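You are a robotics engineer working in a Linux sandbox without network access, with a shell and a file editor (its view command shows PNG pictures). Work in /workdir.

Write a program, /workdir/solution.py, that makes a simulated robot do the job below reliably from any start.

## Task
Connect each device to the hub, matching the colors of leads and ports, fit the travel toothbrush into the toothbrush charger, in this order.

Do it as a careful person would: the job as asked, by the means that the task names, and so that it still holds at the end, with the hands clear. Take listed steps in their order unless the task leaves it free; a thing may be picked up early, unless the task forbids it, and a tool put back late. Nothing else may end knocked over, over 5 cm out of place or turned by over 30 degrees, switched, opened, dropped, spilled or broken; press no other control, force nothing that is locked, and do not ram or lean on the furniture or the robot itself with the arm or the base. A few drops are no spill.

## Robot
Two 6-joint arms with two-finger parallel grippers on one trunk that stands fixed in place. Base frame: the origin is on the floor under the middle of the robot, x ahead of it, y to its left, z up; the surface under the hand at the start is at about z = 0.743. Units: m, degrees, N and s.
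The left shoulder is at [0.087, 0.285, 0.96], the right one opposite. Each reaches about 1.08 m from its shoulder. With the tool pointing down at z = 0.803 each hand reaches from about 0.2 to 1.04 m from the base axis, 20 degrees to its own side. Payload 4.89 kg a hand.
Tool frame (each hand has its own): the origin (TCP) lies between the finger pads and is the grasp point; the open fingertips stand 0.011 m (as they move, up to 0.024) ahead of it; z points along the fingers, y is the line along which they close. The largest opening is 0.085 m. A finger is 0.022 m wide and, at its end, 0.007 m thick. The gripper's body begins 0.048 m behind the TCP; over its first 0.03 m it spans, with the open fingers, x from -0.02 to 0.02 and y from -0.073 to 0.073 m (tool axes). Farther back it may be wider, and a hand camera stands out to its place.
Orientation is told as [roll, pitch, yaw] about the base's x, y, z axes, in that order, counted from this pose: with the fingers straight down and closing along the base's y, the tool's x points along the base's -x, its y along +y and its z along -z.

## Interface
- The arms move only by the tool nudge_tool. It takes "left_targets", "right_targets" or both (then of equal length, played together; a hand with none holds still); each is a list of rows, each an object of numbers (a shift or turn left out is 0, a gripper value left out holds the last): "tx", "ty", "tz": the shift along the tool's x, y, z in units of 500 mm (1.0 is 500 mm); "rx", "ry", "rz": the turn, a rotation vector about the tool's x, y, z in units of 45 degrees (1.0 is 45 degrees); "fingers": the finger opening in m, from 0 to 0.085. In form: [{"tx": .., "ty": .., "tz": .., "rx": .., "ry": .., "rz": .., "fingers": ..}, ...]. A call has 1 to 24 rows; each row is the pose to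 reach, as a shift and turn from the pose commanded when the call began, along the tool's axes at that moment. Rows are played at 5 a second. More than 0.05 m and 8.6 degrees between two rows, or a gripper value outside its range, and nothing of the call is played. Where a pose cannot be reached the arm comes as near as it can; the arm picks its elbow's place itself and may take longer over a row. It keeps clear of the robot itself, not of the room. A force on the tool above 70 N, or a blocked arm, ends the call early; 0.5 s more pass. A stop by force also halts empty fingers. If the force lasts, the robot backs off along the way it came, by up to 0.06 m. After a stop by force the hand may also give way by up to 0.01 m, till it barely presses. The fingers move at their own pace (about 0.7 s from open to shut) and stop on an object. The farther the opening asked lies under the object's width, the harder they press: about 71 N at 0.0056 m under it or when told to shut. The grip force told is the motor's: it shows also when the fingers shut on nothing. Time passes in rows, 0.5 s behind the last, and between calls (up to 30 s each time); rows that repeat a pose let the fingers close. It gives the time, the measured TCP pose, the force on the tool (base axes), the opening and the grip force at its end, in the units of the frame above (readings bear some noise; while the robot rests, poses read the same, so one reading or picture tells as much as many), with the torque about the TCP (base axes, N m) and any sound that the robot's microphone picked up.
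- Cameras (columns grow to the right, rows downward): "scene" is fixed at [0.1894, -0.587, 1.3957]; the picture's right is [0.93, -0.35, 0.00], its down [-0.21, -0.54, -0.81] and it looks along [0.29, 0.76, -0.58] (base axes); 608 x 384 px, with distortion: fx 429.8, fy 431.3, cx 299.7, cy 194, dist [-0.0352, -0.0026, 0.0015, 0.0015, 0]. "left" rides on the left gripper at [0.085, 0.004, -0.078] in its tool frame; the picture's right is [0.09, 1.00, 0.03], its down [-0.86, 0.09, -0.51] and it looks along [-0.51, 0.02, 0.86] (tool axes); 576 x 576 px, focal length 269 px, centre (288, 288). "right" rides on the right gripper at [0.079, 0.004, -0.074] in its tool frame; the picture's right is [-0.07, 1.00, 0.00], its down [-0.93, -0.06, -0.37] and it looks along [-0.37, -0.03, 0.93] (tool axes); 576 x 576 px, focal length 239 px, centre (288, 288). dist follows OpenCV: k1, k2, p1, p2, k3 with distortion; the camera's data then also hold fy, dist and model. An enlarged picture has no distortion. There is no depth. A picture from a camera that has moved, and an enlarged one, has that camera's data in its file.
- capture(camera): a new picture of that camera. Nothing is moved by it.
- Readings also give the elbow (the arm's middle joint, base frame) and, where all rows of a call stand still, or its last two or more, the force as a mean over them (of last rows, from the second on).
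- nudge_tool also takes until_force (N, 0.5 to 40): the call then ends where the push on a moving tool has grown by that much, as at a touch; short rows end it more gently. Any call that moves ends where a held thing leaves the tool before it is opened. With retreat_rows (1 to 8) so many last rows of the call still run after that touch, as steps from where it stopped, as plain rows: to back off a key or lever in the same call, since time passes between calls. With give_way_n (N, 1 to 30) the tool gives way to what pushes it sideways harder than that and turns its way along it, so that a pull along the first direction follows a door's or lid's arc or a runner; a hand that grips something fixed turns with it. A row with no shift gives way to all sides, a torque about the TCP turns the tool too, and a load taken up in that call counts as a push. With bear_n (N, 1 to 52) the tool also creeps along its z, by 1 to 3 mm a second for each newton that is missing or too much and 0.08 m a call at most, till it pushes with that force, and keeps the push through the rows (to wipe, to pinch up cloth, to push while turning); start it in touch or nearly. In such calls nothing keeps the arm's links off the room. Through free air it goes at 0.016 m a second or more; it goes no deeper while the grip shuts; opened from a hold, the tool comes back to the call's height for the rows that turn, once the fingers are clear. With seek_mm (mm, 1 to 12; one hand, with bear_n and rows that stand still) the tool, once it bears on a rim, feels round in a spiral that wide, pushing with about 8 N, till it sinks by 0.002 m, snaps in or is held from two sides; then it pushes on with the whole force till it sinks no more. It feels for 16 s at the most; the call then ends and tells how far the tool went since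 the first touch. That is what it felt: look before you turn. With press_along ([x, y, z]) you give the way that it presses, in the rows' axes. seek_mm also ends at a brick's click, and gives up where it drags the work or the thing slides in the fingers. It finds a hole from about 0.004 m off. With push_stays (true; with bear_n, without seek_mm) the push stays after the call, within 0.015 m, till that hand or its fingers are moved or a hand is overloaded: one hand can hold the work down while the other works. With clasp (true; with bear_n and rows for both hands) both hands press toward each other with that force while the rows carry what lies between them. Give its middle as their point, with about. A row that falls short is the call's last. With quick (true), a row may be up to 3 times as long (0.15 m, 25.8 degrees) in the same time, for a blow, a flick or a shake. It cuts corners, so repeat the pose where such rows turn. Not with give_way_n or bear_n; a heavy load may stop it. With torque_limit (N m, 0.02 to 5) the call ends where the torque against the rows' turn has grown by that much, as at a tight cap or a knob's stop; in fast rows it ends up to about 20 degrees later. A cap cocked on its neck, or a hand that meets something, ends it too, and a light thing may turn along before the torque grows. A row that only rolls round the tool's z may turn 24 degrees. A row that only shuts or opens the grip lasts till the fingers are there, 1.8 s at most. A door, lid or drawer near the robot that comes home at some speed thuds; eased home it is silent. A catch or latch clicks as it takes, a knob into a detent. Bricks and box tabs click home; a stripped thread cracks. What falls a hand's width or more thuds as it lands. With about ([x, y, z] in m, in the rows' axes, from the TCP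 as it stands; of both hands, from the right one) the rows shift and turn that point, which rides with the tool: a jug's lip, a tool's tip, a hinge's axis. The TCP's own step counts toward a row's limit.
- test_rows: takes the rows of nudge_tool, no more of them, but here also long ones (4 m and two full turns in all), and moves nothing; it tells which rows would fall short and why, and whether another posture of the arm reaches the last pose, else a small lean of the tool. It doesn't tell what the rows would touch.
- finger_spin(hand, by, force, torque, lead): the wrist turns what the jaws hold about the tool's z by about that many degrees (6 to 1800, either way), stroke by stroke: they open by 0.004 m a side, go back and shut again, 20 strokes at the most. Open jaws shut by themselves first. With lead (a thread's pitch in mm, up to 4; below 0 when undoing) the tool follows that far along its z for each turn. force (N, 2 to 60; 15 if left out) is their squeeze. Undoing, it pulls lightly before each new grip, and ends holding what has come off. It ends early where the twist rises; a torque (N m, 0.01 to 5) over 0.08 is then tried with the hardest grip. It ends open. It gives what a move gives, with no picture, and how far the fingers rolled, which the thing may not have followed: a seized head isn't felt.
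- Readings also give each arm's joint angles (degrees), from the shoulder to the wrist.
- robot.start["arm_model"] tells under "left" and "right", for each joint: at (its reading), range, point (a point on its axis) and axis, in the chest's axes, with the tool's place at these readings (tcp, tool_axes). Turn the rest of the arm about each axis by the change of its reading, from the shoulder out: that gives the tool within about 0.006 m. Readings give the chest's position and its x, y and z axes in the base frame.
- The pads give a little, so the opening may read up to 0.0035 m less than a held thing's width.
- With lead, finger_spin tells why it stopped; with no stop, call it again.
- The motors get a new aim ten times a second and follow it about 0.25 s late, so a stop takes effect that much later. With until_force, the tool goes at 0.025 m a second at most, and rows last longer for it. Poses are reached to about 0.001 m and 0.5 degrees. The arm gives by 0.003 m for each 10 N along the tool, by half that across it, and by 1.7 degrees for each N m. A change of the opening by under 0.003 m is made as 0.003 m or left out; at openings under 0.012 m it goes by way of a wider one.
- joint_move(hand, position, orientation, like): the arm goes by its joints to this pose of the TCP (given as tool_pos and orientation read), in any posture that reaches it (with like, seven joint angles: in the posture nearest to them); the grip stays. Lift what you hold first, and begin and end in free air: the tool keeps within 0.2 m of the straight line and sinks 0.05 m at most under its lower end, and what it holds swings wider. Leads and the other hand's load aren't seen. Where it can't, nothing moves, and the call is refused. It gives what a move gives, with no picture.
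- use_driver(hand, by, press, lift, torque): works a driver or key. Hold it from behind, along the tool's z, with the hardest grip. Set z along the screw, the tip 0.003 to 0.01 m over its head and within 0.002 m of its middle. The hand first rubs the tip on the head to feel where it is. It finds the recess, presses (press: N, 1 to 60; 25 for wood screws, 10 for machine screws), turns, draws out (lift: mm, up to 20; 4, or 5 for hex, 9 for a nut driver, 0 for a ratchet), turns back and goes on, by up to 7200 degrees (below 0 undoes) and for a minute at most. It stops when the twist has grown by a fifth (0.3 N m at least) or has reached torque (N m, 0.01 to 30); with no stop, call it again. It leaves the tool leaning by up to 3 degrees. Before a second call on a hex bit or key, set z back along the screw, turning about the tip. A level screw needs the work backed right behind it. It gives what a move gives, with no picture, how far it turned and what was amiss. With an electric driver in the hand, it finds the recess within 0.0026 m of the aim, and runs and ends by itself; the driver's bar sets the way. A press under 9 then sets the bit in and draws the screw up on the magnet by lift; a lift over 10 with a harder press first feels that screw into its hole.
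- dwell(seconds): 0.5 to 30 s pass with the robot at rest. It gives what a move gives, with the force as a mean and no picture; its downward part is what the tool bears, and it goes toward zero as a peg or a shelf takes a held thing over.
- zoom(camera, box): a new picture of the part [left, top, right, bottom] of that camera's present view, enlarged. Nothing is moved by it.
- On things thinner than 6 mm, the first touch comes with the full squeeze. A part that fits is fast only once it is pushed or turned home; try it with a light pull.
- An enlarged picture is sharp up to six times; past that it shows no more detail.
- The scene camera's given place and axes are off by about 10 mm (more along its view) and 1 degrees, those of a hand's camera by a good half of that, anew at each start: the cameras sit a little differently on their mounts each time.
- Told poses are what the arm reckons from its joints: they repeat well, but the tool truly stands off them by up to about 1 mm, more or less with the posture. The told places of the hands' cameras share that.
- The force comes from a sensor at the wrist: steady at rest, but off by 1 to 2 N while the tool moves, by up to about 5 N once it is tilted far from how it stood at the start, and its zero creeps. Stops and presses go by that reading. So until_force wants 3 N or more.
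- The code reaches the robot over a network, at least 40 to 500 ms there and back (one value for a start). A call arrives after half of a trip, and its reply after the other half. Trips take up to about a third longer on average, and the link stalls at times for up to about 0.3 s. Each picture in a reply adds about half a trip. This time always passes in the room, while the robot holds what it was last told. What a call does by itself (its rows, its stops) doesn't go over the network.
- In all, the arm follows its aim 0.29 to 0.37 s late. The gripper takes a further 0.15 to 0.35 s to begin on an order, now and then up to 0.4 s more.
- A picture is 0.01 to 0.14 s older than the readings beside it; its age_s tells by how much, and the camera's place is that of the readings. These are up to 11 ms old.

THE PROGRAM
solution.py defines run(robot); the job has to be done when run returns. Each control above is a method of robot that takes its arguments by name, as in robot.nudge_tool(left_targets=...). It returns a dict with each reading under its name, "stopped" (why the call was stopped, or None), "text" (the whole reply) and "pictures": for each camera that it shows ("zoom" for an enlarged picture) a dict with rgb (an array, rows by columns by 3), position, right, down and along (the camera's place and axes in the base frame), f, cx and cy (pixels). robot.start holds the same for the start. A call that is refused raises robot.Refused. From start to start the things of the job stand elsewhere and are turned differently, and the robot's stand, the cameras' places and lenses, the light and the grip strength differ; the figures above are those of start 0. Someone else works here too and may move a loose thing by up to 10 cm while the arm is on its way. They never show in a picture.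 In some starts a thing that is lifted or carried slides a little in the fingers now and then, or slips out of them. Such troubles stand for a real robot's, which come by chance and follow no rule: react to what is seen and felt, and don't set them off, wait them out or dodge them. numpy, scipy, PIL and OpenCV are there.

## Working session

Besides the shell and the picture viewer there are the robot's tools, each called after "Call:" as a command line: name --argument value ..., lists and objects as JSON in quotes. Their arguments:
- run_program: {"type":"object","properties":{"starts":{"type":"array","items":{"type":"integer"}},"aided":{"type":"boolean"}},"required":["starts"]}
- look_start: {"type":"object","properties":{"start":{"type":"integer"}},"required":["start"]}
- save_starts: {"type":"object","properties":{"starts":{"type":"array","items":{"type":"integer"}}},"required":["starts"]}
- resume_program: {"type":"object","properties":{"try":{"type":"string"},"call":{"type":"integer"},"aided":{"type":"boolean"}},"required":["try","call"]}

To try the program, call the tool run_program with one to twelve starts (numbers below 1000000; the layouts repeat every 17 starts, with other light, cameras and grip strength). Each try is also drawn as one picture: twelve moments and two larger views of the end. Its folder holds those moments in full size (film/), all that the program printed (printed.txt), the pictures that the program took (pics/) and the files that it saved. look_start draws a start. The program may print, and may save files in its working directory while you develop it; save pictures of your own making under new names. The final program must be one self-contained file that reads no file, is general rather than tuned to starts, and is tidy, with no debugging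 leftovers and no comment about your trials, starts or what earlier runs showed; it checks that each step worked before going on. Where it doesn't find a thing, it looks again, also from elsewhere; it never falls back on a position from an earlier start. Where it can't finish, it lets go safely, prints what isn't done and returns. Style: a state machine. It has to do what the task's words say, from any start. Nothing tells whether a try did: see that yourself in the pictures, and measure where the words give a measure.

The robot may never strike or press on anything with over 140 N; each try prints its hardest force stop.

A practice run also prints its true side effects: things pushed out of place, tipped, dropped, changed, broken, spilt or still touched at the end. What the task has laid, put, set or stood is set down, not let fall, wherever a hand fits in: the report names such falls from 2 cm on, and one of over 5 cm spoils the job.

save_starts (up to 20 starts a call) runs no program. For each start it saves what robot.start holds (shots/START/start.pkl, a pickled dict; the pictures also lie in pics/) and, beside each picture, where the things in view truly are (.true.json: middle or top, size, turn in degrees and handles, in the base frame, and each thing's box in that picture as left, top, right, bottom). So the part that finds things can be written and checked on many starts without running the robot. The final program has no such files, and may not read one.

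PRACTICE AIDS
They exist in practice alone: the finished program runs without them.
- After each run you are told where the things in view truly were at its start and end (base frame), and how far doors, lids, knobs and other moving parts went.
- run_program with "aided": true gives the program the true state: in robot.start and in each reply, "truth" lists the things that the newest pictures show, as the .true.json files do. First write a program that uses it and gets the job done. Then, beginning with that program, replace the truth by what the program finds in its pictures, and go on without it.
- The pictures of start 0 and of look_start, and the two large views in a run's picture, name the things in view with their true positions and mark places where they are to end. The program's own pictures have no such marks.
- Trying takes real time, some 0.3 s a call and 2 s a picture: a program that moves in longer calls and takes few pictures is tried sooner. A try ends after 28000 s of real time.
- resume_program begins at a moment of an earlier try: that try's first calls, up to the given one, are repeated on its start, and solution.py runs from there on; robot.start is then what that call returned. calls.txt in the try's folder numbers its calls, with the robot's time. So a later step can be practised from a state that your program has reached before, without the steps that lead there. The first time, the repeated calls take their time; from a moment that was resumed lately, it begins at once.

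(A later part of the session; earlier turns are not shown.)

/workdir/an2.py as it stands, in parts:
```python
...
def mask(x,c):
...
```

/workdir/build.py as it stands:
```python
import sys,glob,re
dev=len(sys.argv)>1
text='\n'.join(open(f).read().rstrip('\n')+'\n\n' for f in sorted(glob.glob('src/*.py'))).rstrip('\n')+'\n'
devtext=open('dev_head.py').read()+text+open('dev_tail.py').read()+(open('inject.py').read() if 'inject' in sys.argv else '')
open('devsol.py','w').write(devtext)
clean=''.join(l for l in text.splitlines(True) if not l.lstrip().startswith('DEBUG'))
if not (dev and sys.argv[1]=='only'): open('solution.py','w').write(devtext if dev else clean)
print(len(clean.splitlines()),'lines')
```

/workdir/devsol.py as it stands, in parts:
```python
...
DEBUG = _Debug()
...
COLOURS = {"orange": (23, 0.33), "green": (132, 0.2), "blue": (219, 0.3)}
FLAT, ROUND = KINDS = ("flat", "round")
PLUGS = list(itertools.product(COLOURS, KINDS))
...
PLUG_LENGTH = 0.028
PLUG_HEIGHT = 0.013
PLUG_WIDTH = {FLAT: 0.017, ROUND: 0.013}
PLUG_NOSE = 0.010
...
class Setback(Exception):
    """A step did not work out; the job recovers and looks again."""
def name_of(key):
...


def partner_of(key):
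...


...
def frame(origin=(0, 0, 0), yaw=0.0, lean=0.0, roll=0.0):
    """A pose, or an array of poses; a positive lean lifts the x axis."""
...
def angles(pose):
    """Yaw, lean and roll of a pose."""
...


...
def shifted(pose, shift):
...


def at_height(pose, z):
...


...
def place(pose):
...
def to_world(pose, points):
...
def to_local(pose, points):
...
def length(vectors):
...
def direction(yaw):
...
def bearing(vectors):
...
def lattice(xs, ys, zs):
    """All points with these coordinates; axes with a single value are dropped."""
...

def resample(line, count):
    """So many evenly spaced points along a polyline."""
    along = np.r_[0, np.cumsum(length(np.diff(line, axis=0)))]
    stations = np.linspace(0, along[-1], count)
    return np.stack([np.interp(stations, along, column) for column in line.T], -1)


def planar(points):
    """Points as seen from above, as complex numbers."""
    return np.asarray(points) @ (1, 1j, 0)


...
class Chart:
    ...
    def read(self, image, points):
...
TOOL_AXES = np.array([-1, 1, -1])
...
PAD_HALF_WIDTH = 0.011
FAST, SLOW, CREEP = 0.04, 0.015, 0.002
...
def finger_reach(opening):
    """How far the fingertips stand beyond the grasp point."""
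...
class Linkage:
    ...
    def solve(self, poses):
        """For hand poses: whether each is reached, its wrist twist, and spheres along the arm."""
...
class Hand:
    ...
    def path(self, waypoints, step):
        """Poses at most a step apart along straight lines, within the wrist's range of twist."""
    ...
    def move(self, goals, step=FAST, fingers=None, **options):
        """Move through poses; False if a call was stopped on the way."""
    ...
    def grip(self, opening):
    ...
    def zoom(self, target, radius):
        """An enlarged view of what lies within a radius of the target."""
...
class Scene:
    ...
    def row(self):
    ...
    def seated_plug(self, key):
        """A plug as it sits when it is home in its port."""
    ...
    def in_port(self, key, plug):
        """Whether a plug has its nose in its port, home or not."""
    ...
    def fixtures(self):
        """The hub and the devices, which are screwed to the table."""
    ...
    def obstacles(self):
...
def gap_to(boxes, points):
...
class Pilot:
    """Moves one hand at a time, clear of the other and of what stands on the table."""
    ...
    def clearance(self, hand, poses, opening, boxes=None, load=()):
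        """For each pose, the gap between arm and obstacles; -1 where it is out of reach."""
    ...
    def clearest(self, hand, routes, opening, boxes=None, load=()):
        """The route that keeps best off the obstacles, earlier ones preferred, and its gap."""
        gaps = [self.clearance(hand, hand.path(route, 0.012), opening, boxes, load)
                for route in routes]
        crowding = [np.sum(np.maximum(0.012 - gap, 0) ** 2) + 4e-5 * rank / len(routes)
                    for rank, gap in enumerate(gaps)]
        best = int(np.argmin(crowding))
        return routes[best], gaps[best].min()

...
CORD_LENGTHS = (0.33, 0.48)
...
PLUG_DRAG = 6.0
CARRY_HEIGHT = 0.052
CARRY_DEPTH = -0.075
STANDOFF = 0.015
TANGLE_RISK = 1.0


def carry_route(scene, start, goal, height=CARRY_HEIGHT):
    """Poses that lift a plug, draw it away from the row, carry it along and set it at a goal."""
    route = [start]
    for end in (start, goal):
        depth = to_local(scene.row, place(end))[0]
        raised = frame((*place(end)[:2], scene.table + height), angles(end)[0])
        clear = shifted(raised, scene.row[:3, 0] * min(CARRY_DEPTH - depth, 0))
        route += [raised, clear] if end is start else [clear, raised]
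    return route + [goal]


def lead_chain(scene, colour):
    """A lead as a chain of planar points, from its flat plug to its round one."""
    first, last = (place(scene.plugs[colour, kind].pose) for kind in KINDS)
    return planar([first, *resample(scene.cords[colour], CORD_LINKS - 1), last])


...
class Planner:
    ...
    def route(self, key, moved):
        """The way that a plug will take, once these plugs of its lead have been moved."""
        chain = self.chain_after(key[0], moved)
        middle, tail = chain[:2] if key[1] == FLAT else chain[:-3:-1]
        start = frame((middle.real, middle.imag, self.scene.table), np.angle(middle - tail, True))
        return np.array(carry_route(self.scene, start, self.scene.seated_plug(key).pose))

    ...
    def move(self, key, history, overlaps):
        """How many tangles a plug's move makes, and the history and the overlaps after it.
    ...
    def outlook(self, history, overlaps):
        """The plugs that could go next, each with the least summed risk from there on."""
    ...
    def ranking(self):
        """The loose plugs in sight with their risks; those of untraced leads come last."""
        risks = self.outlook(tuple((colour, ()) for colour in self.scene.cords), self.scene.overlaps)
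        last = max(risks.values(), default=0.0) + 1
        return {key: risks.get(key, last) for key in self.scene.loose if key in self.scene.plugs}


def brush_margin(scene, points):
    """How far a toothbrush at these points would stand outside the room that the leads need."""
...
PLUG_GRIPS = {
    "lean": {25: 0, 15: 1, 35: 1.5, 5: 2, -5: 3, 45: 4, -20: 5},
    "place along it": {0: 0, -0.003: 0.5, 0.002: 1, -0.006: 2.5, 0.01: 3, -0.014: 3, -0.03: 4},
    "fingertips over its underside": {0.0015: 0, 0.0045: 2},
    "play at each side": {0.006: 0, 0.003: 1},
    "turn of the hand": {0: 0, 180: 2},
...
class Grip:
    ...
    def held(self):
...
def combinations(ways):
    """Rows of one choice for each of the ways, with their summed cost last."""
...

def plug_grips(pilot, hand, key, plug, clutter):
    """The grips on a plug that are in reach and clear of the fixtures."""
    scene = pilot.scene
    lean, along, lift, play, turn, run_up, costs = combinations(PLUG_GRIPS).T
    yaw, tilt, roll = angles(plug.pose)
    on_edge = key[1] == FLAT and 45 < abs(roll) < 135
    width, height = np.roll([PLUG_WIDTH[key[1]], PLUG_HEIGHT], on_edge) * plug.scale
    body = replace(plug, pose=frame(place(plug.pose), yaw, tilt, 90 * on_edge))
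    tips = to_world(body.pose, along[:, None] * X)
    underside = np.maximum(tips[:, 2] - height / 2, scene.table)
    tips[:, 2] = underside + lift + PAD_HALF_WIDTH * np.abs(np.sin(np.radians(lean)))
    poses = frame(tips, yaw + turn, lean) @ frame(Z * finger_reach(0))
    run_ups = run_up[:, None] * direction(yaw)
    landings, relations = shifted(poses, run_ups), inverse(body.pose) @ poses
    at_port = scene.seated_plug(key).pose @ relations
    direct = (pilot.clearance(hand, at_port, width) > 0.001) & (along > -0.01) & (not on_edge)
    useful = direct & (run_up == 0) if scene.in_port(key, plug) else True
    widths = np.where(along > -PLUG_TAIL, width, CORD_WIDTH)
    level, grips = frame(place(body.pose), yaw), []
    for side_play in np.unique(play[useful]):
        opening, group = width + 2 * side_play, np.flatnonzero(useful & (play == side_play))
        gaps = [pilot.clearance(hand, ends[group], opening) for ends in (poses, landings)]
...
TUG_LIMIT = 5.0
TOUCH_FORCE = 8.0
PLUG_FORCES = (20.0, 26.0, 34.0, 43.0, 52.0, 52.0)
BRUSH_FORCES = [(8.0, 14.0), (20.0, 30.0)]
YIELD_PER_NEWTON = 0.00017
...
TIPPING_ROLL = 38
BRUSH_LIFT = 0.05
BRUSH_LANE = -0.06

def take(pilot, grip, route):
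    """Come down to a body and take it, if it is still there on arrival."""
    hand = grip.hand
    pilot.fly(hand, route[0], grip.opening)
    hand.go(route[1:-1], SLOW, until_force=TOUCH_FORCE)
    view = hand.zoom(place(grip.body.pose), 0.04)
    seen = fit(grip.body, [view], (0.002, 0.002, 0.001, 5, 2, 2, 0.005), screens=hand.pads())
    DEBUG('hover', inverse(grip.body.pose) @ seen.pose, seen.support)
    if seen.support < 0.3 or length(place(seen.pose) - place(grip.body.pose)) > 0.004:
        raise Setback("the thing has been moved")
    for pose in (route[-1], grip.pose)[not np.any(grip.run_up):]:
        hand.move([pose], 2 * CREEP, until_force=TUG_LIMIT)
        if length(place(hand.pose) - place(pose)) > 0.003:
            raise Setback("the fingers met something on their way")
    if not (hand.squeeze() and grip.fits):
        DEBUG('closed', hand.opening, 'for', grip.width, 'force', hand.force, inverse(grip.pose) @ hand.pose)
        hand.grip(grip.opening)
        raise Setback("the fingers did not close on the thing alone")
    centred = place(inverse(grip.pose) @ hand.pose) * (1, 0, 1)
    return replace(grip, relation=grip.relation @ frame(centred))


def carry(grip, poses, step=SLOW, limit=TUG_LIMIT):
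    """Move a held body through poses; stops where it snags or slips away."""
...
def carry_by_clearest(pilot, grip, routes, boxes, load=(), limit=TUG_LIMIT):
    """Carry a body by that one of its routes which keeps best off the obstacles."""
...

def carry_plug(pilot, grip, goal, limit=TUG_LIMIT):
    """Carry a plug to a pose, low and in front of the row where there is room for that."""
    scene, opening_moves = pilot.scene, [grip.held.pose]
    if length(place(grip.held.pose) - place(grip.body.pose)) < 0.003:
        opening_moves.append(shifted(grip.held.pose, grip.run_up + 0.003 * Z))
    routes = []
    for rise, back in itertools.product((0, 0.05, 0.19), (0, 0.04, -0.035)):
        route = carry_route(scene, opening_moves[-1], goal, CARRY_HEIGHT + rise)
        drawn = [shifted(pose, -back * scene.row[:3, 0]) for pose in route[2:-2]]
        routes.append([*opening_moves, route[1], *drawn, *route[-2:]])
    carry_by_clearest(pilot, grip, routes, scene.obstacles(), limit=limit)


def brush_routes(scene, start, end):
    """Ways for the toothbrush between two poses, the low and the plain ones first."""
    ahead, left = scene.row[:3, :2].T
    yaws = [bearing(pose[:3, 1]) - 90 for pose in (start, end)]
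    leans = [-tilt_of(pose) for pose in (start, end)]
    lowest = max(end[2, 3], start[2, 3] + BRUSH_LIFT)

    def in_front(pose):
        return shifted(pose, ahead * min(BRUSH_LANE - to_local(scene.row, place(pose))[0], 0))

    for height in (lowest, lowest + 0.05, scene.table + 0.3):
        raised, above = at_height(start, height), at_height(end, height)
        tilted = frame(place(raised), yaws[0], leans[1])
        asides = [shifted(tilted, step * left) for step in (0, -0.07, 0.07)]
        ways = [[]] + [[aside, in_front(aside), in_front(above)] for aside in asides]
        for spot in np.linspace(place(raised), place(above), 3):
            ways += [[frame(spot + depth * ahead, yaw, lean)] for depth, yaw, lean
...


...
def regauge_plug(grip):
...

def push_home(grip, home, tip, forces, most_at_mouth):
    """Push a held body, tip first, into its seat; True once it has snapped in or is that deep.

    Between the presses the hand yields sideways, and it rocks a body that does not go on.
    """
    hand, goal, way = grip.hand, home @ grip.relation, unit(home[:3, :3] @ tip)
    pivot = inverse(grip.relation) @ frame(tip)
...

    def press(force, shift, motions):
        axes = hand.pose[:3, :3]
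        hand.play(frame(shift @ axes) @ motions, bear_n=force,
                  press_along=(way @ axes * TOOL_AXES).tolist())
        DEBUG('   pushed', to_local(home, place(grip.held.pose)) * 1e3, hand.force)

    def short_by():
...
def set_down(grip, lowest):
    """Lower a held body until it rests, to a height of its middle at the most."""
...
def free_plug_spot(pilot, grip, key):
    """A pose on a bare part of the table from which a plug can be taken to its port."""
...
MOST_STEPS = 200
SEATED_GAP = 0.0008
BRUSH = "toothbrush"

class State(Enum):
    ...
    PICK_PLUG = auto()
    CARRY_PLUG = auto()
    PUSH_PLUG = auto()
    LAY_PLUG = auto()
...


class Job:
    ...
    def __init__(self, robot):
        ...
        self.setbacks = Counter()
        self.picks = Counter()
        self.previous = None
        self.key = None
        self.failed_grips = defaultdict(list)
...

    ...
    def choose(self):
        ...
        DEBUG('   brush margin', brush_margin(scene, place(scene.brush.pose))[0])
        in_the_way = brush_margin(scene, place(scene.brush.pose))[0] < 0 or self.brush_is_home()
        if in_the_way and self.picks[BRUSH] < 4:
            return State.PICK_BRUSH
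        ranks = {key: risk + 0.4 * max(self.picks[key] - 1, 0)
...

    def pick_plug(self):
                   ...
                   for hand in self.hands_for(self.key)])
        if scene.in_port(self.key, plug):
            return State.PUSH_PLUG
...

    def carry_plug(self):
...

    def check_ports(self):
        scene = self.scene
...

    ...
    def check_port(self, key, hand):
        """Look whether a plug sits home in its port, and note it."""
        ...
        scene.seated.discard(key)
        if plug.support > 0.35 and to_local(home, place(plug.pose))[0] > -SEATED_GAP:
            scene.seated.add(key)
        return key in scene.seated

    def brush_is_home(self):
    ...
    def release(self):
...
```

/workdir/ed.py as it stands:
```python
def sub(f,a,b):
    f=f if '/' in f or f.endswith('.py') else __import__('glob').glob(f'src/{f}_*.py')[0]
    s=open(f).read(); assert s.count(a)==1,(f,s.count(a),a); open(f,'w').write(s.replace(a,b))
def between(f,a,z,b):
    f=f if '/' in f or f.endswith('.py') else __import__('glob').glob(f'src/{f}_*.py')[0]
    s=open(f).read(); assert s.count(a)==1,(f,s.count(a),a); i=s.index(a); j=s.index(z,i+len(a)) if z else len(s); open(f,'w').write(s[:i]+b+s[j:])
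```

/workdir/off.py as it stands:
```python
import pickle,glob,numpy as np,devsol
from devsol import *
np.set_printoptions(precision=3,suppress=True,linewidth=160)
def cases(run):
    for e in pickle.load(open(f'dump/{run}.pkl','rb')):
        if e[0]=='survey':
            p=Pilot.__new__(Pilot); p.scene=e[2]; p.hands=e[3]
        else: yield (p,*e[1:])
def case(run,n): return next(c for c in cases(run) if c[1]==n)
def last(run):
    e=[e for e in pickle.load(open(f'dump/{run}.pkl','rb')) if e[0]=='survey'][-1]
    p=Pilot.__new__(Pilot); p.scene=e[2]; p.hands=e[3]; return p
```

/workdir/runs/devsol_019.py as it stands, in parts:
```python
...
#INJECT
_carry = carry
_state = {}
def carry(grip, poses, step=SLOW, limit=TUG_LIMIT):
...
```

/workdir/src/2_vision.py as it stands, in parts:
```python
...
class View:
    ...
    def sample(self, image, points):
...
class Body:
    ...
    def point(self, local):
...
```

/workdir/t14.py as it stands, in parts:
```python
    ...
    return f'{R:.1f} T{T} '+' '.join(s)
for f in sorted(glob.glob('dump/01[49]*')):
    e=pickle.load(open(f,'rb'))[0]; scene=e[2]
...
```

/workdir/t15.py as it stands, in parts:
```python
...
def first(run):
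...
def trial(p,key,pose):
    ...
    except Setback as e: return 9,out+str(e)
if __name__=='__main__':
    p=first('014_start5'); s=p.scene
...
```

```bash
cd /workdir && python3 - <<'E'
from ed import *
between('7','def carry_route','def lead_chain','''def carry_route(scene, start, goal, rise=0.0, back=0.0, aside=0.0):
    """Poses that lift a plug, draw it away from the row, carry it along and set it at a goal."""
    ahead, left = scene.row[:3, :2].T
    arched = any(partner_of(key) in scene.seated for key in scene.seated)
    height = scene.table + (HEIGHT_OVER_ARCHES if arched else CARRY_HEIGHT) + rise
    legs = []
    for end in (shifted(start, aside * left), goal):
        depth = to_local(scene.row, place(end))[0]
        raised = frame((*place(end)[:2], height), angles(end)[0])
        legs.append([raised, shifted(raised, ahead * (min(CARRY_DEPTH - depth, 0) - back))])
    return np.array([start, *legs[0], *legs[1][::-1], goal])


''')
sub('7','CARRY_HEIGHT = 0.052\n','''CARRY_HEIGHT = 0.052
# A lead that is held at both ends may stand up in an arch.
HEIGHT_OVER_ARCHES = 0.095
''')
sub('7','return np.array(carry_route(self.scene, start, self.scene.seated_plug(key).pose))','return carry_route(self.scene, start, self.scene.seated_plug(key).pose)')
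sub('7','''        risks = self.outlook(tuple((colour, ()) for colour in self.scene.cords), self.scene.overlaps)
''','''        history = tuple((colour, ()) for colour in self.scene.cords)
        risks = self.outlook(history, self.scene.overlaps)
''')
between('8','def carry_plug','def brush_routes','''def carry_plug(pilot, grip, key, goal, limit):
    """Carry a plug to a pose, in front of the row if there is room, and without tugging."""
    scene, first_steps = pilot.scene, [grip.held.pose]
    if length(place(grip.held.pose) - place(grip.body.pose)) < 0.003:
        first_steps.append(shifted(grip.held.pose, grip.run_up + 0.003 * Z))
    routes = [np.array([*first_steps, *carry_route(scene, first_steps[-1], goal, *detour)[1:]])
              for detour in itertools.product(*PLUG_DETOURS.values())]
    if partner_of(key) in scene.seated:
        anchor = place(scene.seated_plug(partner_of(key)).pose)
        spans = length(place(np.array(routes)) - anchor).max(1)
        routes = itertools.compress(routes, spans < max(CORD_LENGTHS[0], spans.min() + 0.035))
    carry_by_clearest(pilot, grip, routes, scene.obstacles(), limit=limit)


''')
sub('8','BRUSH_LIFT = 0.05\n','''PLUG_DETOURS = {
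    "higher": (0, 0.05, 0.17),
    "farther from the row": (0, 0.04, -0.035, 0.1),
    "to the left at first": (0, 0.015, -0.015, 0.03, -0.03, 0.06, -0.06),
}
BRUSH_LIFT = 0.05
''')
E
python3 build.py only; python3 t15.py; cat > t16.py <<'E'
from t15 import *
import time
rng=np.random.default_rng(int(sys.argv[1])); runs=[f[5:-4] for f in sorted(glob.glob('dump/01[49]*'))]; n=bad=0; t0=time.time()
while n<int(sys.argv[2]):
    run=runs[rng.integers(len(runs))]; p=first(run); s=p.scene
    key=PLUGS[rng.integers(6)]; d,y,yaw=rng.uniform(-0.08,0.1),rng.uniform(-0.42,0.45),rng.normal(0,60)
    pose=s.row@frame((d,y,0.0065),yaw); anch=rng.random()<0.5
    s.seated=set(PLUGS)-{key}-(set() if anch else {partner_of(key)}); s.plugs={k:s.seated_plug(k) for k in s.seated}; s.cords={}
    if gap_to(s.fixtures(),to_world(pose,np.outer(np.linspace(-0.07,0.022,8),X))).min()<0.01: continue
    if anch and length(place(pose)-place(s.plugs[partner_of(key)].pose))+max(d,0)*0.6>0.38: continue
    s.plugs[key]=replace(s.seated_plug(key),pose=pose)
    if y<-0.1: s.brush=replace(s.brush,pose=at_height(s.row@frame((rng.uniform(-0.15,0.15),rng.uniform(-0.45,-0.27),0)),s.brush.pose[2,3]))
    if brush_margin(s,place(s.brush.pose))[0]<0: continue
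    n+=1; top,out=trial(p,key,pose)
    if top>0.2: bad+=1; print(run[9:],key[0][0]+key[1][0],'A'*anch,f'{d:.3f} {y:.3f} {yaw:.0f} brush',to_local(s.row,place(s.brush.pose))[:2]-(d,y),out)
print(n,bad,(time.time()-t0)/n)
E
export OMP_NUM_THREADS=1 OPENBLAS_NUM_THREADS=1; (timeout 500 python3 t16.py 1 70 > v/a.txt &  timeout 500 python3 t16.py 2 70 > v/b.txt; wait); cat v/a.txt v/b.txt
```

```text
2192 linesTraceback (most recent call last):
  File "/workdir/t15.py", line 33, in <module>
    print(to_local(s.row,place(pose)),to_local(s.row,place(s.brush.pose)),trial(p,key,pose))
                                                                          ~~~~~^^^^^^^^^^^^
  File "/workdir/t15.py", line 22, in trial
    carry_plug(p,g,key,goal) if 'key' in carry_plug.__code__.co_varnames[:4] else carry_plug(p,g,goal)
    ~~~~~~~~~~^^^^^^^^^^^^^^
TypeError: carry_plug() missing 1 required positional argument: 'limit'
Traceback (most recent call last):
  File "/workdir/t16.py", line 14, in <module>
    n+=1; top,out=trial(p,key,pose)
                  ~~~~~^^^^^^^^^^^^
  File "/workdir/t15.py", line 22, in trial
    carry_plug(p,g,key,goal) if 'key' in carry_plug.__code__.co_varnames[:4] else carry_plug(p,g,goal)
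    ~~~~~~~~~~^^^^^^^^^^^^^^
TypeError: carry_plug() missing 1 required positional argument: 'limit'
Traceback (most recent call last):
  File "/workdir/t16.py", line 14, in <module>
    n+=1; top,out=trial(p,key,pose)
                  ~~~~~^^^^^^^^^^^^
  File "/workdir/t15.py", line 22, in trial
    carry_plug(p,g,key,goal) if 'key' in carry_plug.__code__.co_varnames[:4] else carry_plug(p,g,goal)
    ~~~~~~~~~~^^^^^^^^^^^^^^
TypeError: carry_plug() missing 1 required positional argument: 'limit'
```

```bash
cd /workdir && sed -i "s/carry_plug(p,g,key,goal) if .*/carry_plug(p,g,key,goal,5)/" t15.py && python3 t15.py; export OMP_NUM_THREADS=1 OPENBLAS_NUM_THREADS=1; (timeout 550 python3 -u t16.py 1 70 > v/a.txt &  timeout 550 python3 -u t16.py 2 70 > v/b.txt; wait); cat v/a.txt v/b.txt
```

```text
[ 0.078 -0.258  0.006] [ 0.004 -0.359  0.068] (np.float64(0.09499999999999997), 'left [ 0. 15.  0.] direct False cost 11.0 goal [-0.08 -0.16] top 0.095')
(9, 'left [-0. 35.  0.] direct True cost 4.0 goal [-0.026  0.305] there is no clear way to carry the thing')
8 of A -0.011 0.068 86 brush [-0.071 -0.357] there is no room for a grip
70 1 4.333392368044172
43 or A 0.086 -0.010 -98 brush [ 0.039 -0.259] there is no room for a grip
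1 bf A -0.019 0.035 79 brush [ 0.02  -0.273] there is no room for a grip
25 bf  -0.018 0.012 85 brush [-0.064 -0.301] there is no room for a grip
38 bf  0.034 -0.289 89 brush [ 0.005 -0.148] right [0. 5. 0.] direct True cost 2.0 goal [-0.03  -0.053] top 0.265
25 br  0.079 -0.069 -107 brush [-0.161 -0.22 ] there is no room for a grip
16 or  0.098 -0.158 -60 brush [-0.243 -0.285] right [180.  45.  -0.] direct False cost 15.0 there is no free spot to put the thing
70 6 4.334357292311532
```

```bash
cd /workdir && cat > t17.py <<'E'
import t15
from t15 import *
oc=Pilot.clearest
def cl(self,hand,routes,opening,boxes=None,load=()):
    r,g=oc(self,hand,routes,opening,boxes,load)
    if len(routes)>15:
        P=hand.path(r,0.012); c=self.clearance(hand,P,opening,boxes,load); print(len(routes),g)
        for q,x in zip(P,c):
            if x<0.002: print('  ',to_local(self.scene.row,place(q)),angles(q),x,hand.linkage.solve(q[None])[:2])
    return r,g
Pilot.clearest=cl
exec(open('t15.py').read().split("if __name__=='__main__':")[1].replace('\n    ','\n'))
E
python3 t17.py | cut -c1-150 | tail -22
```

```text
40 3.7360800005568906e-05
   [ 0.044 -0.27   0.041] [10. 15.  0.] 3.7360800005568906e-05 (array([ True]), array([53.004]))
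   [ 0.044 -0.272  0.052] [10. 15.  0.] 0.00014229836186316173 (array([ True]), array([53.103]))
   [ 0.044 -0.274  0.063] [10. 15. -0.] 0.0008281739825515867 (array([ True]), array([53.201]))
   [ 0.044 -0.276  0.074] [10. 15. -0.] 0.001663901445343936 (array([ True]), array([53.299]))
[ 0.078 -0.258  0.006] [ 0.004 -0.359  0.068] (np.float64(0.09499999999999997), 'left [ 0. 15.  0.] direct False cost 11.0 goal [-0.08 -0.16] top 0.09
40 -0.001559772464727974
   [ 0.06  -0.267  0.041] [10. 35.  0.] 0.0005452331318133927 (array([ True]), array([51.922]))
   [ 0.06  -0.271  0.052] [10. 35. -0.] -0.001559772464727974 (array([ True]), array([52.126]))
(9, 'left [-0. 35.  0.] direct True cost 4.0 goal [-0.026  0.305] there is no clear way to carry the thing')
```

```bash
cd /workdir && sed -n '/^class View/,/^def /p' src/2_vision.py | head -80; cat dev_tail.py | head -60
```

```text
class View:
    """A picture from a hand's camera, with where each lead colour shows in it."""

    def __init__(self, hand, picture):
        self.hand = hand
        self.told = camera_pose(picture)
        self.focal = picture["f"]
        self.centre = np.array([picture["cx"], picture["cy"]]) - 0.5
        self.rgb = cv2.GaussianBlur(white_balanced(picture["rgb"]), (0, 0), 0.8)
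        self.grey = self.rgb.mean(2)
        red, green, blue = np.moveaxis(self.rgb, 2, 0)
        chroma = red - (green + blue) / 2 + 0.866j * (green - blue)
        self.tint, self.mask = {}, {}
        for colour, (hue, saturation) in COLOURS.items():
            off_hue = np.abs(wrap(np.angle(chroma, deg=True) - hue))
            tint = (np.abs(chroma) * np.clip((48 - off_hue) / 24, 0, 1)).astype(np.float32)
            self.tint[colour] = tint
            self.mask[colour] = tint > saturation * self.rgb.max(2) + 4

    @property
    def pose(self):
        return shifted(self.told @ self.hand.mount_error, self.hand.bias)

    @property
    def eye(self):
        return place(self.pose)

    def project(self, points, pose=None):
        local = to_local(self.pose if pose is None else pose, points)
        return self.centre + self.focal * local[..., :2] / np.maximum(local[..., 2:], 1e-3)

    def rays(self, pixels):
        flat = (np.asarray(pixels, float) - self.centre) / self.focal
        return unit(np.concatenate([flat, np.ones_like(flat[..., :1])], -1) @ self.pose[:3, :3].T)

    def on_level(self, pixels, height):
        """Where the rays through pixels reach a height."""
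        rays = self.rays(pixels)
        return self.eye + rays * (height - self.eye[2]) / rays[..., 2:]

    def pixel_size(self, point):
        return max(to_local(self.pose, point)[2], 0.02) / self.focal

    def frames(self, pixels, border=0):
        size = np.array(self.grey.shape[::-1])
        return np.all((pixels >= border) & (pixels <= size - 1 - border), axis=-1)

    def sample(self, image, points):
        return lookup(image, self.project(points))

    def paint(self, solids, grow=0):
        """Mask of the pixels covered by convex solids, each given by its points."""
        canvas = np.zeros(self.grey.shape, np.uint8)
        for points in solids:
            pixels = np.clip(self.project(points), -2e4, 2e4).round().astype(np.int32)
            cv2.fillConvexPoly(canvas, cv2.convexHull(pixels), 1)
        return cv2.dilate(canvas, disc(grow)) > 0


def disc(radius):

class _Recorder:
    def __init__(s, robot):
        s._r = robot; s.start = robot.start; s.Refused = robot.Refused
        s._f = None if type(robot).__name__ == 'Fake' else open('rec.txt', 'w')
        if s._f: DEBUG.out = open('log.txt', 'w')
        s._put('start', {}, robot.start)
    def _put(s, name, kw, rep):
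        DEBUG.t = rep.get('time_s', DEBUG.t)
        for t in rep.get('truth') or []: DEBUG.truth[t['name']] = t
        if s._f:
            r = dict(rep); r['pictures'] = {k: dict(p, rgb=int(p['rgb'].sum())) for k, p in (rep.get('pictures') or {}).items()}
            r['text'] = '\n'.join(l for l in r.get('text', '').splitlines() if not l.startswith(('left', 'right', 'chest', 'time_s')))
            kw = {k: len(v) if k.endswith('targets') else v for k, v in kw.items()}
            print(_json.dumps((name, kw, r), default=lambda a: a.tolist(), separators=(',', ':')), file=s._f, flush=True)
        for line in rep.get('text', '').splitlines():
            if name != 'start' and not line.startswith(('left_', 'right_', 'chest', 'time_s', 'left joints', 'right joints')) and name not in ('zoom', 'capture'): DEBUG('   >>', line[:170])
    def __getattr__(s, name):
        def call(**kw):
            DEBUG.n += 1
            rep = getattr(s._r, name)(**kw); s._put(name, kw, rep); return rep
        return call
_run = run
def run(robot):
    t0 = _time.process_time()
    try: _run(_Recorder(robot))
    except Exception: print(_tb.format_exc())
    DEBUG('cpu', _time.process_time() - t0)
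#INJECT
```

```bash
cd /workdir && python3 pp.py 020_start204 4 320 279-294
```

```text
(no output)
```

View /workdir/v/t.png

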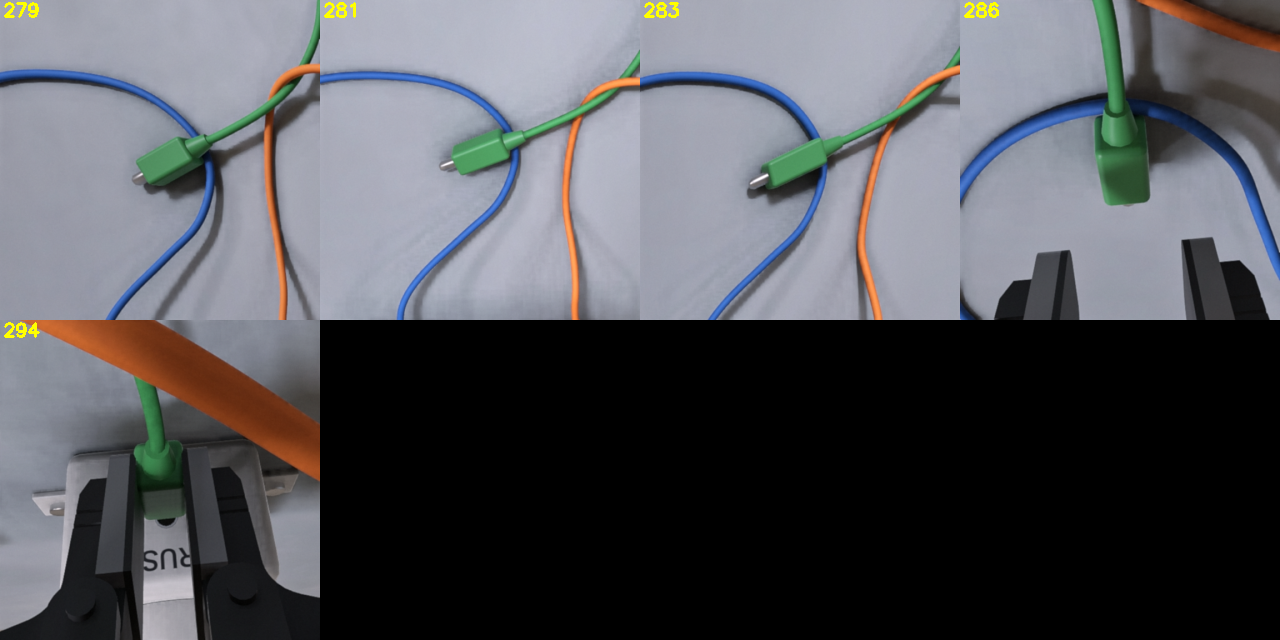

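```bash
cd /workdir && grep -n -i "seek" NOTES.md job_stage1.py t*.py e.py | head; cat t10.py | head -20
```

```text
import glob,re,collections
C=collections.Counter()
for f in sorted(glob.glob('runs/01[4-9]*/log.txt')):
    seq=[];out=[]
    for l in open(f):
        if '== ' in l:
            if seq and (len([s for s in seq if s!='S'])>3 or 'S' not in seq): out.append(' '.join(seq))
            C[bool(seq)]+=1
            seq=[]; on='PUSH_PLUG' in l
        elif on and 'pushed' in l: seq.append('%.0f'%float(re.search(r'pushed \[([^,]*)',l)[1]))
        elif on and 'snap' in l: seq.append('S')
    if out: print(f[5:-8],' | '.join(out))
print(C)
```

```bash
cd /workdir && python3 - <<'E'
from ed import *
sub('8','spans.min() + 0.035','spans.min() + 0.06')
sub('8','''    "place along it": {0: 0, -0.003: 0.5, 0.002: 1, -0.006: 2.5, 0.01: 3, -0.014: 3, -0.03: 4},
''','''    "place along it": {0: 0, -0.003: 0.5, 0.002: 1, -0.006: 2.5, 0.01: 3, -0.014: 3, -0.03: 4,
                       -0.065: 14, -0.11: 16},
''')
between('8','def plug_grips','    landings, relations','''def along_lead(scene, key, plug, offsets):
    """The points of a lead that lie so far ahead of the middle of one of its plugs."""
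    cord = scene.cords.get(key[0], np.zeros((0, 3)))[::1 if key[1] == FLAT else -1]
    line = np.vstack([plug.point(np.outer((0.02, -0.035), X)), cord[3:] + Z * scene.table])
    return walk(line, 0.02 * plug.scale - offsets)


def plug_grips(pilot, hand, key, plug, clutter):
    """The grips on a plug, or on the cord behind it, that are in reach and clear."""
    scene = pilot.scene
    lean, along, lift, play, turn, run_up, costs = combinations(PLUG_GRIPS).T
    yaw, tilt, roll = angles(plug.pose)
    on_edge = key[1] == FLAT and 45 < abs(roll) < 135
    width, height = np.roll([PLUG_WIDTH[key[1]], PLUG_HEIGHT], on_edge) * plug.scale
    body = replace(plug, pose=frame(place(plug.pose), yaw, tilt, 90 * on_edge))
    behind, tips, ahead = (along_lead(scene, key, body, along + x) for x in (-0.004, 0, 0.004))
    yaws = bearing(ahead - behind)
    lean = lean + np.clip(tilt, -20, 0)
    underside = np.maximum(tips[:, 2] - height / 2, scene.table)
    tips[:, 2] = underside + lift + PAD_HALF_WIDTH * np.abs(np.sin(np.radians(lean)))
    poses = frame(tips, yaws + turn, lean) @ frame(Z * finger_reach(0))
    run_ups = run_up[:, None] * direction(yaws)
''')
between('1','def resample','def planar','''def walk(line, distances):
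    """The points that lie so far along a polyline."""
    along = np.r_[0, np.cumsum(length(np.diff(line, axis=0)))]
    return np.stack([np.interp(distances, along, column) for column in line.T], -1)


def resample(line, count):
    """So many evenly spaced points along a polyline."""
    return walk(line, np.linspace(0, length(np.diff(line, axis=0)).sum(), count))


''')
sub('8','''def push_home(grip, home, tip, forces, most_at_mouth):
    """Push a held body, tip first, into its seat; True once it has snapped in or is that deep.

    Between the presses the hand yields sideways, and it rocks a body that does not go on.
''','''def cord_across_port(hand, home):
    """Whether the hand has brought another lead's cord in front of the port of this plug."""
    face = lattice(PLUG_LENGTH / 2, np.linspace(-0.006, 0.006, 13), np.linspace(-0.004, 0.01, 15))
    view = hand.zoom(place(home.pose), 0.04)
    DEBUG('across', [view.sample(view.mask[colour], home.point(face)).mean() for colour in COLOURS if colour != home.shape.colour])
    return any(view.sample(view.mask[colour], home.point(face)).mean() > 0.1
               for colour in COLOURS if colour != home.shape.colour)


def push_home(grip, home, tip, forces, most_at_mouth, seek=False):
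    """Push a held body, tip first, into its seat; True once it has snapped in or is that deep.

    Between the presses the hand yields sideways, and it rocks a body that does not go on.
    If asked to seek, it first feels around for the mouth.
''')
sub('8','''    def press(force, shift, motions):
        axes = hand.pose[:3, :3]
        hand.play(frame(shift @ axes) @ motions, bear_n=force,
                  press_along=(way @ axes * TOOL_AXES).tolist())
''','''    def press(force, shift, motions, **options):
        axes = hand.pose[:3, :3]
        hand.play(frame(shift @ axes) @ motions, bear_n=force,
                  press_along=(way @ axes * TOOL_AXES).tolist(), **options)
''')
sub('8','''until_force=TOUCH_FORCE)
    for force in forces:
''','''until_force=TOUCH_FORCE)
    if seek and short_by() > 0.006:
        press(forces[0], 0 * Z, still, seek_mm=5)
    for force in forces:
''')
between('9','        if scene.in_port(self.key, plug):','    def check_ports','''        if not scene.in_port(self.key, plug):
            return State.CARRY_PLUG if self.grip.direct else State.LAY_PLUG
        return State.PULL_PLUG if self.pushes[self.key] % 3 == 2 else State.PUSH_PLUG

    def pull_plug(self):
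        carry(self.grip, [self.before_port], CREEP, PULLING_FORCE)
        return State.CARRY_PLUG

    def carry_plug(self):
        """Bring the plug before its port, and lift it anew if a cord has come along."""
        for _ in range(3):
            carry_plug(self.pilot, self.grip, self.key, self.before_port, self.tug_limit)
            if not cord_across_port(self.grip.hand, self.scene.seated_plug(self.key)):
                break
        self.grip = regauge_plug(self.grip)
        return State.PUSH_PLUG

    def push_plug(self):
        key, hand = self.key, self.grip.hand
        home, nose = self.scene.seated_plug(key).pose, X * (PLUG_LENGTH / 2 + PLUG_NOSE)
        self.pushes[key] += 1
        for attempt, most_at_mouth in enumerate(PLUG_FORCES[1::2]):
            in_line = home @ frame(X * to_local(home, place(self.grip.held.pose))[0])
            hand.move([in_line @ self.grip.relation], CREEP, until_force=PLUG_FORCES[0])
            if push_home(self.grip, home, nose, PLUG_FORCES, most_at_mouth, seek=attempt > 0):
                break
            carry(self.grip, [self.before_port], CREEP, PULLING_FORCE)
            self.grip = regauge_plug(self.grip)
        else:
            raise Setback(f"the {name_of(key)} did not go home")
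        self.release()
        if not self.check_port(key, hand):
            raise Setback(f"the {name_of(key)} does not sit right in its port")
        return State.SURVEY

    def lay_plug(self):
        spot = free_plug_spot(self.pilot, self.grip, self.key)
        carry_plug(self.pilot, self.grip, self.key, shifted(spot, 0.012 * Z), self.tug_limit)
        set_down(self.grip, self.scene.table)
        self.release()
        return State.SURVEY

''')
sub('9','    CARRY_PLUG = auto()\n','    PULL_PLUG = auto()\n    CARRY_PLUG = auto()\n')
sub('9','        self.picks = Counter()\n','        self.picks = Counter()\n        self.pushes = Counter()\n')
sub('9','''    @property
    def tug_limit''','''    @property
    def before_port(self):
        return self.scene.seated_plug(self.key).pose @ frame(-X * STANDOFF)

    @property
    def tug_limit''')
sub('9','SEATED_GAP = 0.0008\n','''# How far a plug may stand out of its port after one push, and after several.
SEATED_GAPS = (0.0008, 0.0016)
''')
sub('9','''        if plug.support > 0.35 and to_local(home, place(plug.pose))[0] > -SEATED_GAP:
''','''        gap = -to_local(home, place(plug.pose))[0]
        if plug.support > 0.35 and gap < SEATED_GAPS[self.pushes[key] > 1]:
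''')
sub('9','''        in_the_way = brush_margin(scene, place(scene.brush.pose))[0] < 0 or self.brush_is_home()
        if in_the_way and self.picks[BRUSH] < 4:
''','''        stuck = any(len(self.failed_grips[key]) > 1 for key in scene.loose)
        in_the_way = brush_margin(scene, place(scene.brush.pose))[0] < (0.035 if stuck else 0)
        if (in_the_way or self.brush_is_home()) and self.picks[BRUSH] < 4:
''')
sub('8','TOUCH_FORCE = 8.0\n','TOUCH_FORCE = 8.0\nPULLING_FORCE = 40.0\n')
E
grep -n -A12 "^class PlugShape" src/2_vision.py; python3 build.py only; python3 t15.py
```

```text
112:class PlugShape:
113-    """The coloured part of a plug: a rounded body, a strain relief and the start of the cord."""
114-
115-    def __init__(self, colour, kind):
116-        self.colour, self.kind = colour, kind
117-        radius = 0.002
118-        half = np.array([PLUG_LENGTH, PLUG_WIDTH[kind], PLUG_HEIGHT]) / 2 - radius
119-        rounding = unit(lattice(*[(0, 1, 2)] * 3).reshape(-1, 3)[1:]) * radius
120-        signs = lattice(*[(-1, 1)] * 3).reshape(-1, 1, 3)
121-        ring = np.roll(direction(np.arange(0, 360, 15)), 1, axis=1)
122-        self.solids = [
123-            (signs * (half + rounding)).reshape(-1, 3),
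124-            np.vstack([ring * 0.0044 - X * PLUG_LENGTH / 2, ring * 0.0027 - X * PLUG_TAIL]),
2235 lines
[ 0.078 -0.258  0.006] [ 0.004 -0.359  0.068] (np.float64(0.09499999999999997), 'left [ 0. 15. -0.] direct False cost 11.0 goal [-0.08 -0.16] top 0.095')
(9, 'left [-0. 35.  0.] direct True cost 4.0 goal [-0.026  0.305] there is no clear way to carry the thing')
```

```bash
cd /workdir && python3 - <<'E'
from ed import *
sub('4','''        crowding = [np.sum(np.maximum(0.012 - gap, 0) ** 2) + 4e-5 * rank / len(routes)
                    for rank, gap in enumerate(gaps)]
''','''        crowding = [np.sum(np.maximum(0.012 - gap, 0) ** 2 + np.maximum(-gap, 0))
                    + 4e-5 * rank / len(routes) for rank, gap in enumerate(gaps)]
''')
E
python3 build.py only; python3 t17.py | cut -c1-150 | tail -12
```

```text
2235 lines
54 3.736080000567299e-05
   [ 0.044 -0.27   0.041] [10. 15. -0.] 3.736080000567299e-05 (array([ True]), array([53.004]))
   [ 0.044 -0.272  0.052] [10. 15. -0.] 0.00014229836186328837 (array([ True]), array([53.103]))
   [ 0.044 -0.274  0.063] [10. 15. -0.] 0.0008281739825517168 (array([ True]), array([53.201]))
   [ 0.044 -0.276  0.074] [10. 15. -0.] 0.0016639014453441042 (array([ True]), array([53.299]))
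[ 0.078 -0.258  0.006] [ 0.004 -0.359  0.068] (np.float64(0.09499999999999997), 'left [ 0. 15. -0.] direct False cost 11.0 goal [-0.08 -0.16] top 0.09
54 -0.0015597724647281198
   [ 0.06  -0.267  0.041] [10. 35. -0.] 0.000545233131813299 (array([ True]), array([51.922]))
   [ 0.06  -0.271  0.052] [10. 35.  0.] -0.0015597724647281198 (array([ True]), array([52.126]))
(9, 'left [-0. 35.  0.] direct True cost 4.0 goal [-0.026  0.305] there is no clear way to carry the thing')
```

```bash
cd /workdir && python3 - <<'E'
from ed import *
sub('7','''    return np.array([start, *legs[0], *legs[1][::-1], goal])
''','''    lifted = at_height(legs[0][0], scene.table + CARRY_HEIGHT)
    return np.array([start, lifted, *legs[0], *legs[1][::-1], goal])
''')
E
python3 build.py only; python3 t17.py | cut -c1-150 | tail -12; python3 t14.py | head -4; cat > inject.py <<'E'

_push, _take, _best, _pg = push_home, take, best_grip, plug_grips
_state = dict(n=0, m=0)
def push_home(grip, home, tip, forces, most_at_mouth, seek=False):
    job = DEBUG.things['job']
    if job.key != BRUSH and job.pushes[job.key] == 1 and len(job.scene.seated) in (0, 3, 4):
        rng = np.random.default_rng(int(job.scene.hub.pose[0, 3] * 1e5) + len(job.scene.seated))
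        a = rng.uniform(0, 6.28); off = rng.uniform(0.002, 0.003) * np.array([0, np.cos(a), np.sin(a)])
        DEBUG('INJECT offset', off * 1e3)
        home = home @ frame(off)
        grip.hand.move([shifted(grip.hand.pose, home[:3, :3] @ off)], CREEP)
    return _push(grip, home, tip, forces, most_at_mouth, seek)
def plug_grips(pilot, hand, key, plug, clutter):
    job = DEBUG.things['job']
    grips = _pg(pilot, hand, key, plug, clutter)
    if sum(job.picks[k] for k in PLUGS) == 3:
        DEBUG('INJECT far grip')
        return [g for g in grips if g.relation[0, 3] < (-0.06, -0.095)[int(job.scene.hub.pose[0, 3] * 1e5) % 2]]
    return grips
E
cp inject.py inject_seek.py; python3 build.py dev inject; cp devsol.py runs/devsol_021.py; python3 - <<'E'
s=open('/workdir/runs/devsol_019.py').read()
open('/workdir/inject_drop.py','w').write(s[s.index('\n_carry = carry'):])
E
```

```text
2236 lines
54 0.00027050910932046625
   [ 0.044 -0.272  0.041] [10. 15. -0.] 0.00027050910932046625 (array([ True]), array([53.103]))
   [ 0.044 -0.276  0.052] [10. 15. -0.] 0.0016639014883972018 (array([ True]), array([53.299]))
[ 0.078 -0.258  0.006] [ 0.004 -0.359  0.068] (np.float64(0.09499999999999997), 'left [ 0. 15. -0.] direct False cost 11.0 goal [-0.08 -0.16] top 0.09
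54 0.0014429769917632413
   [ 0.06  -0.269  0.039] [10. 35.  0.] 0.0014429769917632413 (array([ True]), array([52.045]))
(np.float64(0.09499999999999997), 'left [-0. 35.  0.] direct True cost 4.0 goal [-0.026  0.305] top 0.095')
0 0.3s 1.1 T2 br of bf(0.5) gf gr or**(0.3) | 2.2 T0 bf of or(0.3) br(1.1) gf gr(0.8) | 2.2 T0
1 0.3s 0.8 T1 bf br gr of(0.5) gf or* | 0.8 T0 bf br gr gf of(0.5) or | 0.8 T0
10 0.3s 0.6 T2 gr br bf or* of(0.5) gf* | 1.6 T0 gr gf of or(0.8) br bf(0.7) | 1.6 T0
11 0.3s 0.0 T3 of br bf* gr gf or** | 0.5 T0 br bf gr gf or of(0.5) | 0.5 T0
2236 lines
```

Call:
run_program --starts '[204,209,205,202]' --aided true

```text
start 204: the program ran to its end; ended at 1185 s after 433 calls; force stops 0; side effects: none; picture: runs/021_start204/film.png
truly, at the start (base frame, m): green lead middle [0.366, 0.258, 0.746]; green flat plug middle [0.373, 0.449, 0.749], turned -27.0 degrees; green round plug middle [0.492, 0.234, 0.749], turned -33.0 degrees; orange lead middle [0.485, -0.158, 0.746]; orange flat plug middle [0.604, -0.067, 0.749], turned -69.0 degrees; orange round plug middle [0.598, -0.235, 0.749], turned -92.0 degrees; blue lead middle [0.469, 0.195, 0.746]; blue flat plug middle [0.578, 0.286, 0.749], turned -92.0 degrees; blue round plug middle [0.591, 0.108, 0.749], turned -113.0 degrees; travel toothbrush middle [0.618, -0.187, 0.825], turned -69.0 degrees; toothbrush charger top [0.641, 0.259, 0.788], turned -86.0 degrees
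truly, at the end (base frame, m): green lead middle [0.519, 0.123, 0.756]; green flat plug middle [0.605, 0.082, 0.768], turned -86.0 degrees; green round plug middle [0.595, 0.256, 0.768], turned -86.0 degrees; orange lead middle [0.508, 0.282, 0.759]; orange flat plug middle [0.603, 0.128, 0.768], turned -88.0 degrees; orange round plug middle [0.587, 0.386, 0.768], turned -87.0 degrees; blue lead middle [0.511, 0.009, 0.751]; blue flat plug middle [0.608, 0.036, 0.767], turned -89.0 degrees; blue round plug middle [0.617, -0.103, 0.768], turned -87.0 degrees; travel toothbrush middle [0.641, 0.259, 0.87], turned -44.0 degrees; toothbrush charger top [0.641, 0.259, 0.788], turned -86.0 degrees
PUSH_PLUG: the green round plug does not sit right in its port

start 209: the program ran to its end; ended at 1427 s after 526 calls; force stops 0; side effects: none; picture: runs/021_start209/film.png
truly, at the start (base frame, m): green lead middle [0.367, 0.184, 0.741]; green flat plug middle [0.501, 0.327, 0.748], turned -63.0 degrees; green round plug middle [0.438, 0.08, 0.748], turned -56.0 degrees; orange lead middle [0.534, -0.223, 0.744]; orange flat plug middle [0.582, -0.086, 0.748], turned -60.0 degrees; orange round plug middle [0.698, -0.268, 0.748], turned -80.0 degrees; blue lead middle [0.509, 0.176, 0.744]; blue flat plug middle [0.616, 0.205, 0.748], turned -97.0 degrees; blue round plug middle [0.621, 0.058, 0.748], turned -108.0 degrees; travel toothbrush middle [0.612, -0.36, 0.827], turned -86.0 degrees; toothbrush charger top [0.708, 0.167, 0.788], turned -97.0 degrees
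truly, at the end (base frame, m): green lead middle [0.533, 0.098, 0.77]; green flat plug middle [0.637, -0.002, 0.768], turned -96.0 degrees; green round plug middle [0.66, 0.172, 0.767], turned -96.0 degrees; orange lead middle [0.55, 0.186, 0.759]; orange flat plug middle [0.643, 0.05, 0.768], turned -97.0 degrees; orange round plug middle [0.675, 0.301, 0.767], turned -96.0 degrees; blue lead middle [0.541, -0.142, 0.761]; blue flat plug middle [0.631, -0.053, 0.768], turned -96.0 degrees; blue round plug middle [0.619, -0.185, 0.767], turned -97.0 degrees; travel toothbrush middle [0.708, 0.166, 0.874], turned -86.0 degrees; toothbrush charger top [0.708, 0.167, 0.788], turned -97.0 degrees
LAY_PLUG: there is no clear way to carry the thing
LAY_PLUG: there is no clear way to carry the thing
PUSH_PLUG: the blue flat plug does not sit right in its port
PUSH_PLUG: the orange flat plug does not sit right in its port

start 205: the program ran to its end; ended at 1231 s after 443 calls; force stops 0; side effects: none; picture: runs/021_start205/film.png
truly, at the start (base frame, m): green lead middle [0.328, 0.256, 0.735]; green flat plug middle [0.397, 0.356, 0.739], turned -67.0 degrees; green round plug middle [0.477, 0.23, 0.74], turned -85.0 degrees; orange lead middle [0.295, -0.272, 0.735]; orange flat plug middle [0.352, -0.129, 0.739], turned -43.0 degrees; orange round plug middle [0.442, -0.354, 0.74], turned -69.0 degrees; blue lead middle [0.36, -0.004, 0.735]; blue flat plug middle [0.286, 0.157, 0.739], turned -11.0 degrees; blue round plug middle [0.504, 0.044, 0.74], turned -14.0 degrees; travel toothbrush middle [0.562, -0.226, 0.821], turned -62.0 degrees; toothbrush charger top [0.583, 0.187, 0.782], turned -89.0 degrees
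truly, at the end (base frame, m): green lead middle [0.471, 0.052, 0.744]; green flat plug middle [0.541, 0.012, 0.758], turned -90.0 degrees; green round plug middle [0.533, 0.186, 0.759], turned -88.0 degrees; orange lead middle [0.444, 0.214, 0.75]; orange flat plug middle [0.54, 0.058, 0.757], turned -90.0 degrees; orange round plug middle [0.53, 0.316, 0.759], turned -89.0 degrees; blue lead middle [0.482, -0.169, 0.748]; blue flat plug middle [0.542, -0.035, 0.757], turned -88.0 degrees; blue round plug middle [0.542, -0.174, 0.76], turned -89.0 degrees; travel toothbrush middle [0.582, 0.188, 0.87], turned -107.0 degrees; toothbrush charger top [0.583, 0.187, 0.782], turned -89.0 degrees
PUSH_PLUG: the blue flat plug does not sit right in its port
PICK_PLUG: the fingers did not close on the thing alone

start 202: the program ran to its end; ended at 1278 s after 454 calls; force stops 0; side effects: none; picture: runs/021_start202/film.png
truly, at the start (base frame, m): green lead middle [0.487, 0.167, 0.749]; green flat plug middle [0.579, 0.249, 0.753], turned -77.0 degrees; green round plug middle [0.633, 0.102, 0.753], turned -83.0 degrees; orange lead middle [0.327, -0.198, 0.744]; orange flat plug middle [0.426, -0.132, 0.753], turned -125.0 degrees; orange round plug middle [0.452, -0.312, 0.753], turned -108.0 degrees; blue lead middle [0.458, 0.009, 0.75]; blue flat plug middle [0.526, 0.16, 0.753], turned -30.0 degrees; blue round plug middle [0.584, -0.025, 0.753], turned -84.0 degrees; travel toothbrush middle [0.617, -0.283, 0.835], turned -67.0 degrees; toothbrush charger top [0.689, 0.182, 0.795], turned -91.0 degrees
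truly, at the end (base frame, m): green lead middle [0.545, 0.102, 0.757]; green flat plug middle [0.633, 0.009, 0.774], turned -93.0 degrees; green round plug middle [0.639, 0.183, 0.773], turned -91.0 degrees; orange lead middle [0.529, 0.183, 0.769]; orange flat plug middle [0.634, 0.06, 0.773], turned -92.0 degrees; orange round plug middle [0.642, 0.313, 0.773], turned -91.0 degrees; blue lead middle [0.516, -0.116, 0.756]; blue flat plug middle [0.632, -0.044, 0.774], turned -91.0 degrees; blue round plug middle [0.63, -0.177, 0.773], turned -91.0 degrees; travel toothbrush middle [0.689, 0.182, 0.883], turned -86.0 degrees; toothbrush charger top [0.689, 0.182, 0.795], turned -91.0 degrees
PUSH_PLUG: the green round plug does not sit right in its port
SEAT_BRUSH: the thing was held up on its way
PARK_BRUSH: the thing was held up on its way
```

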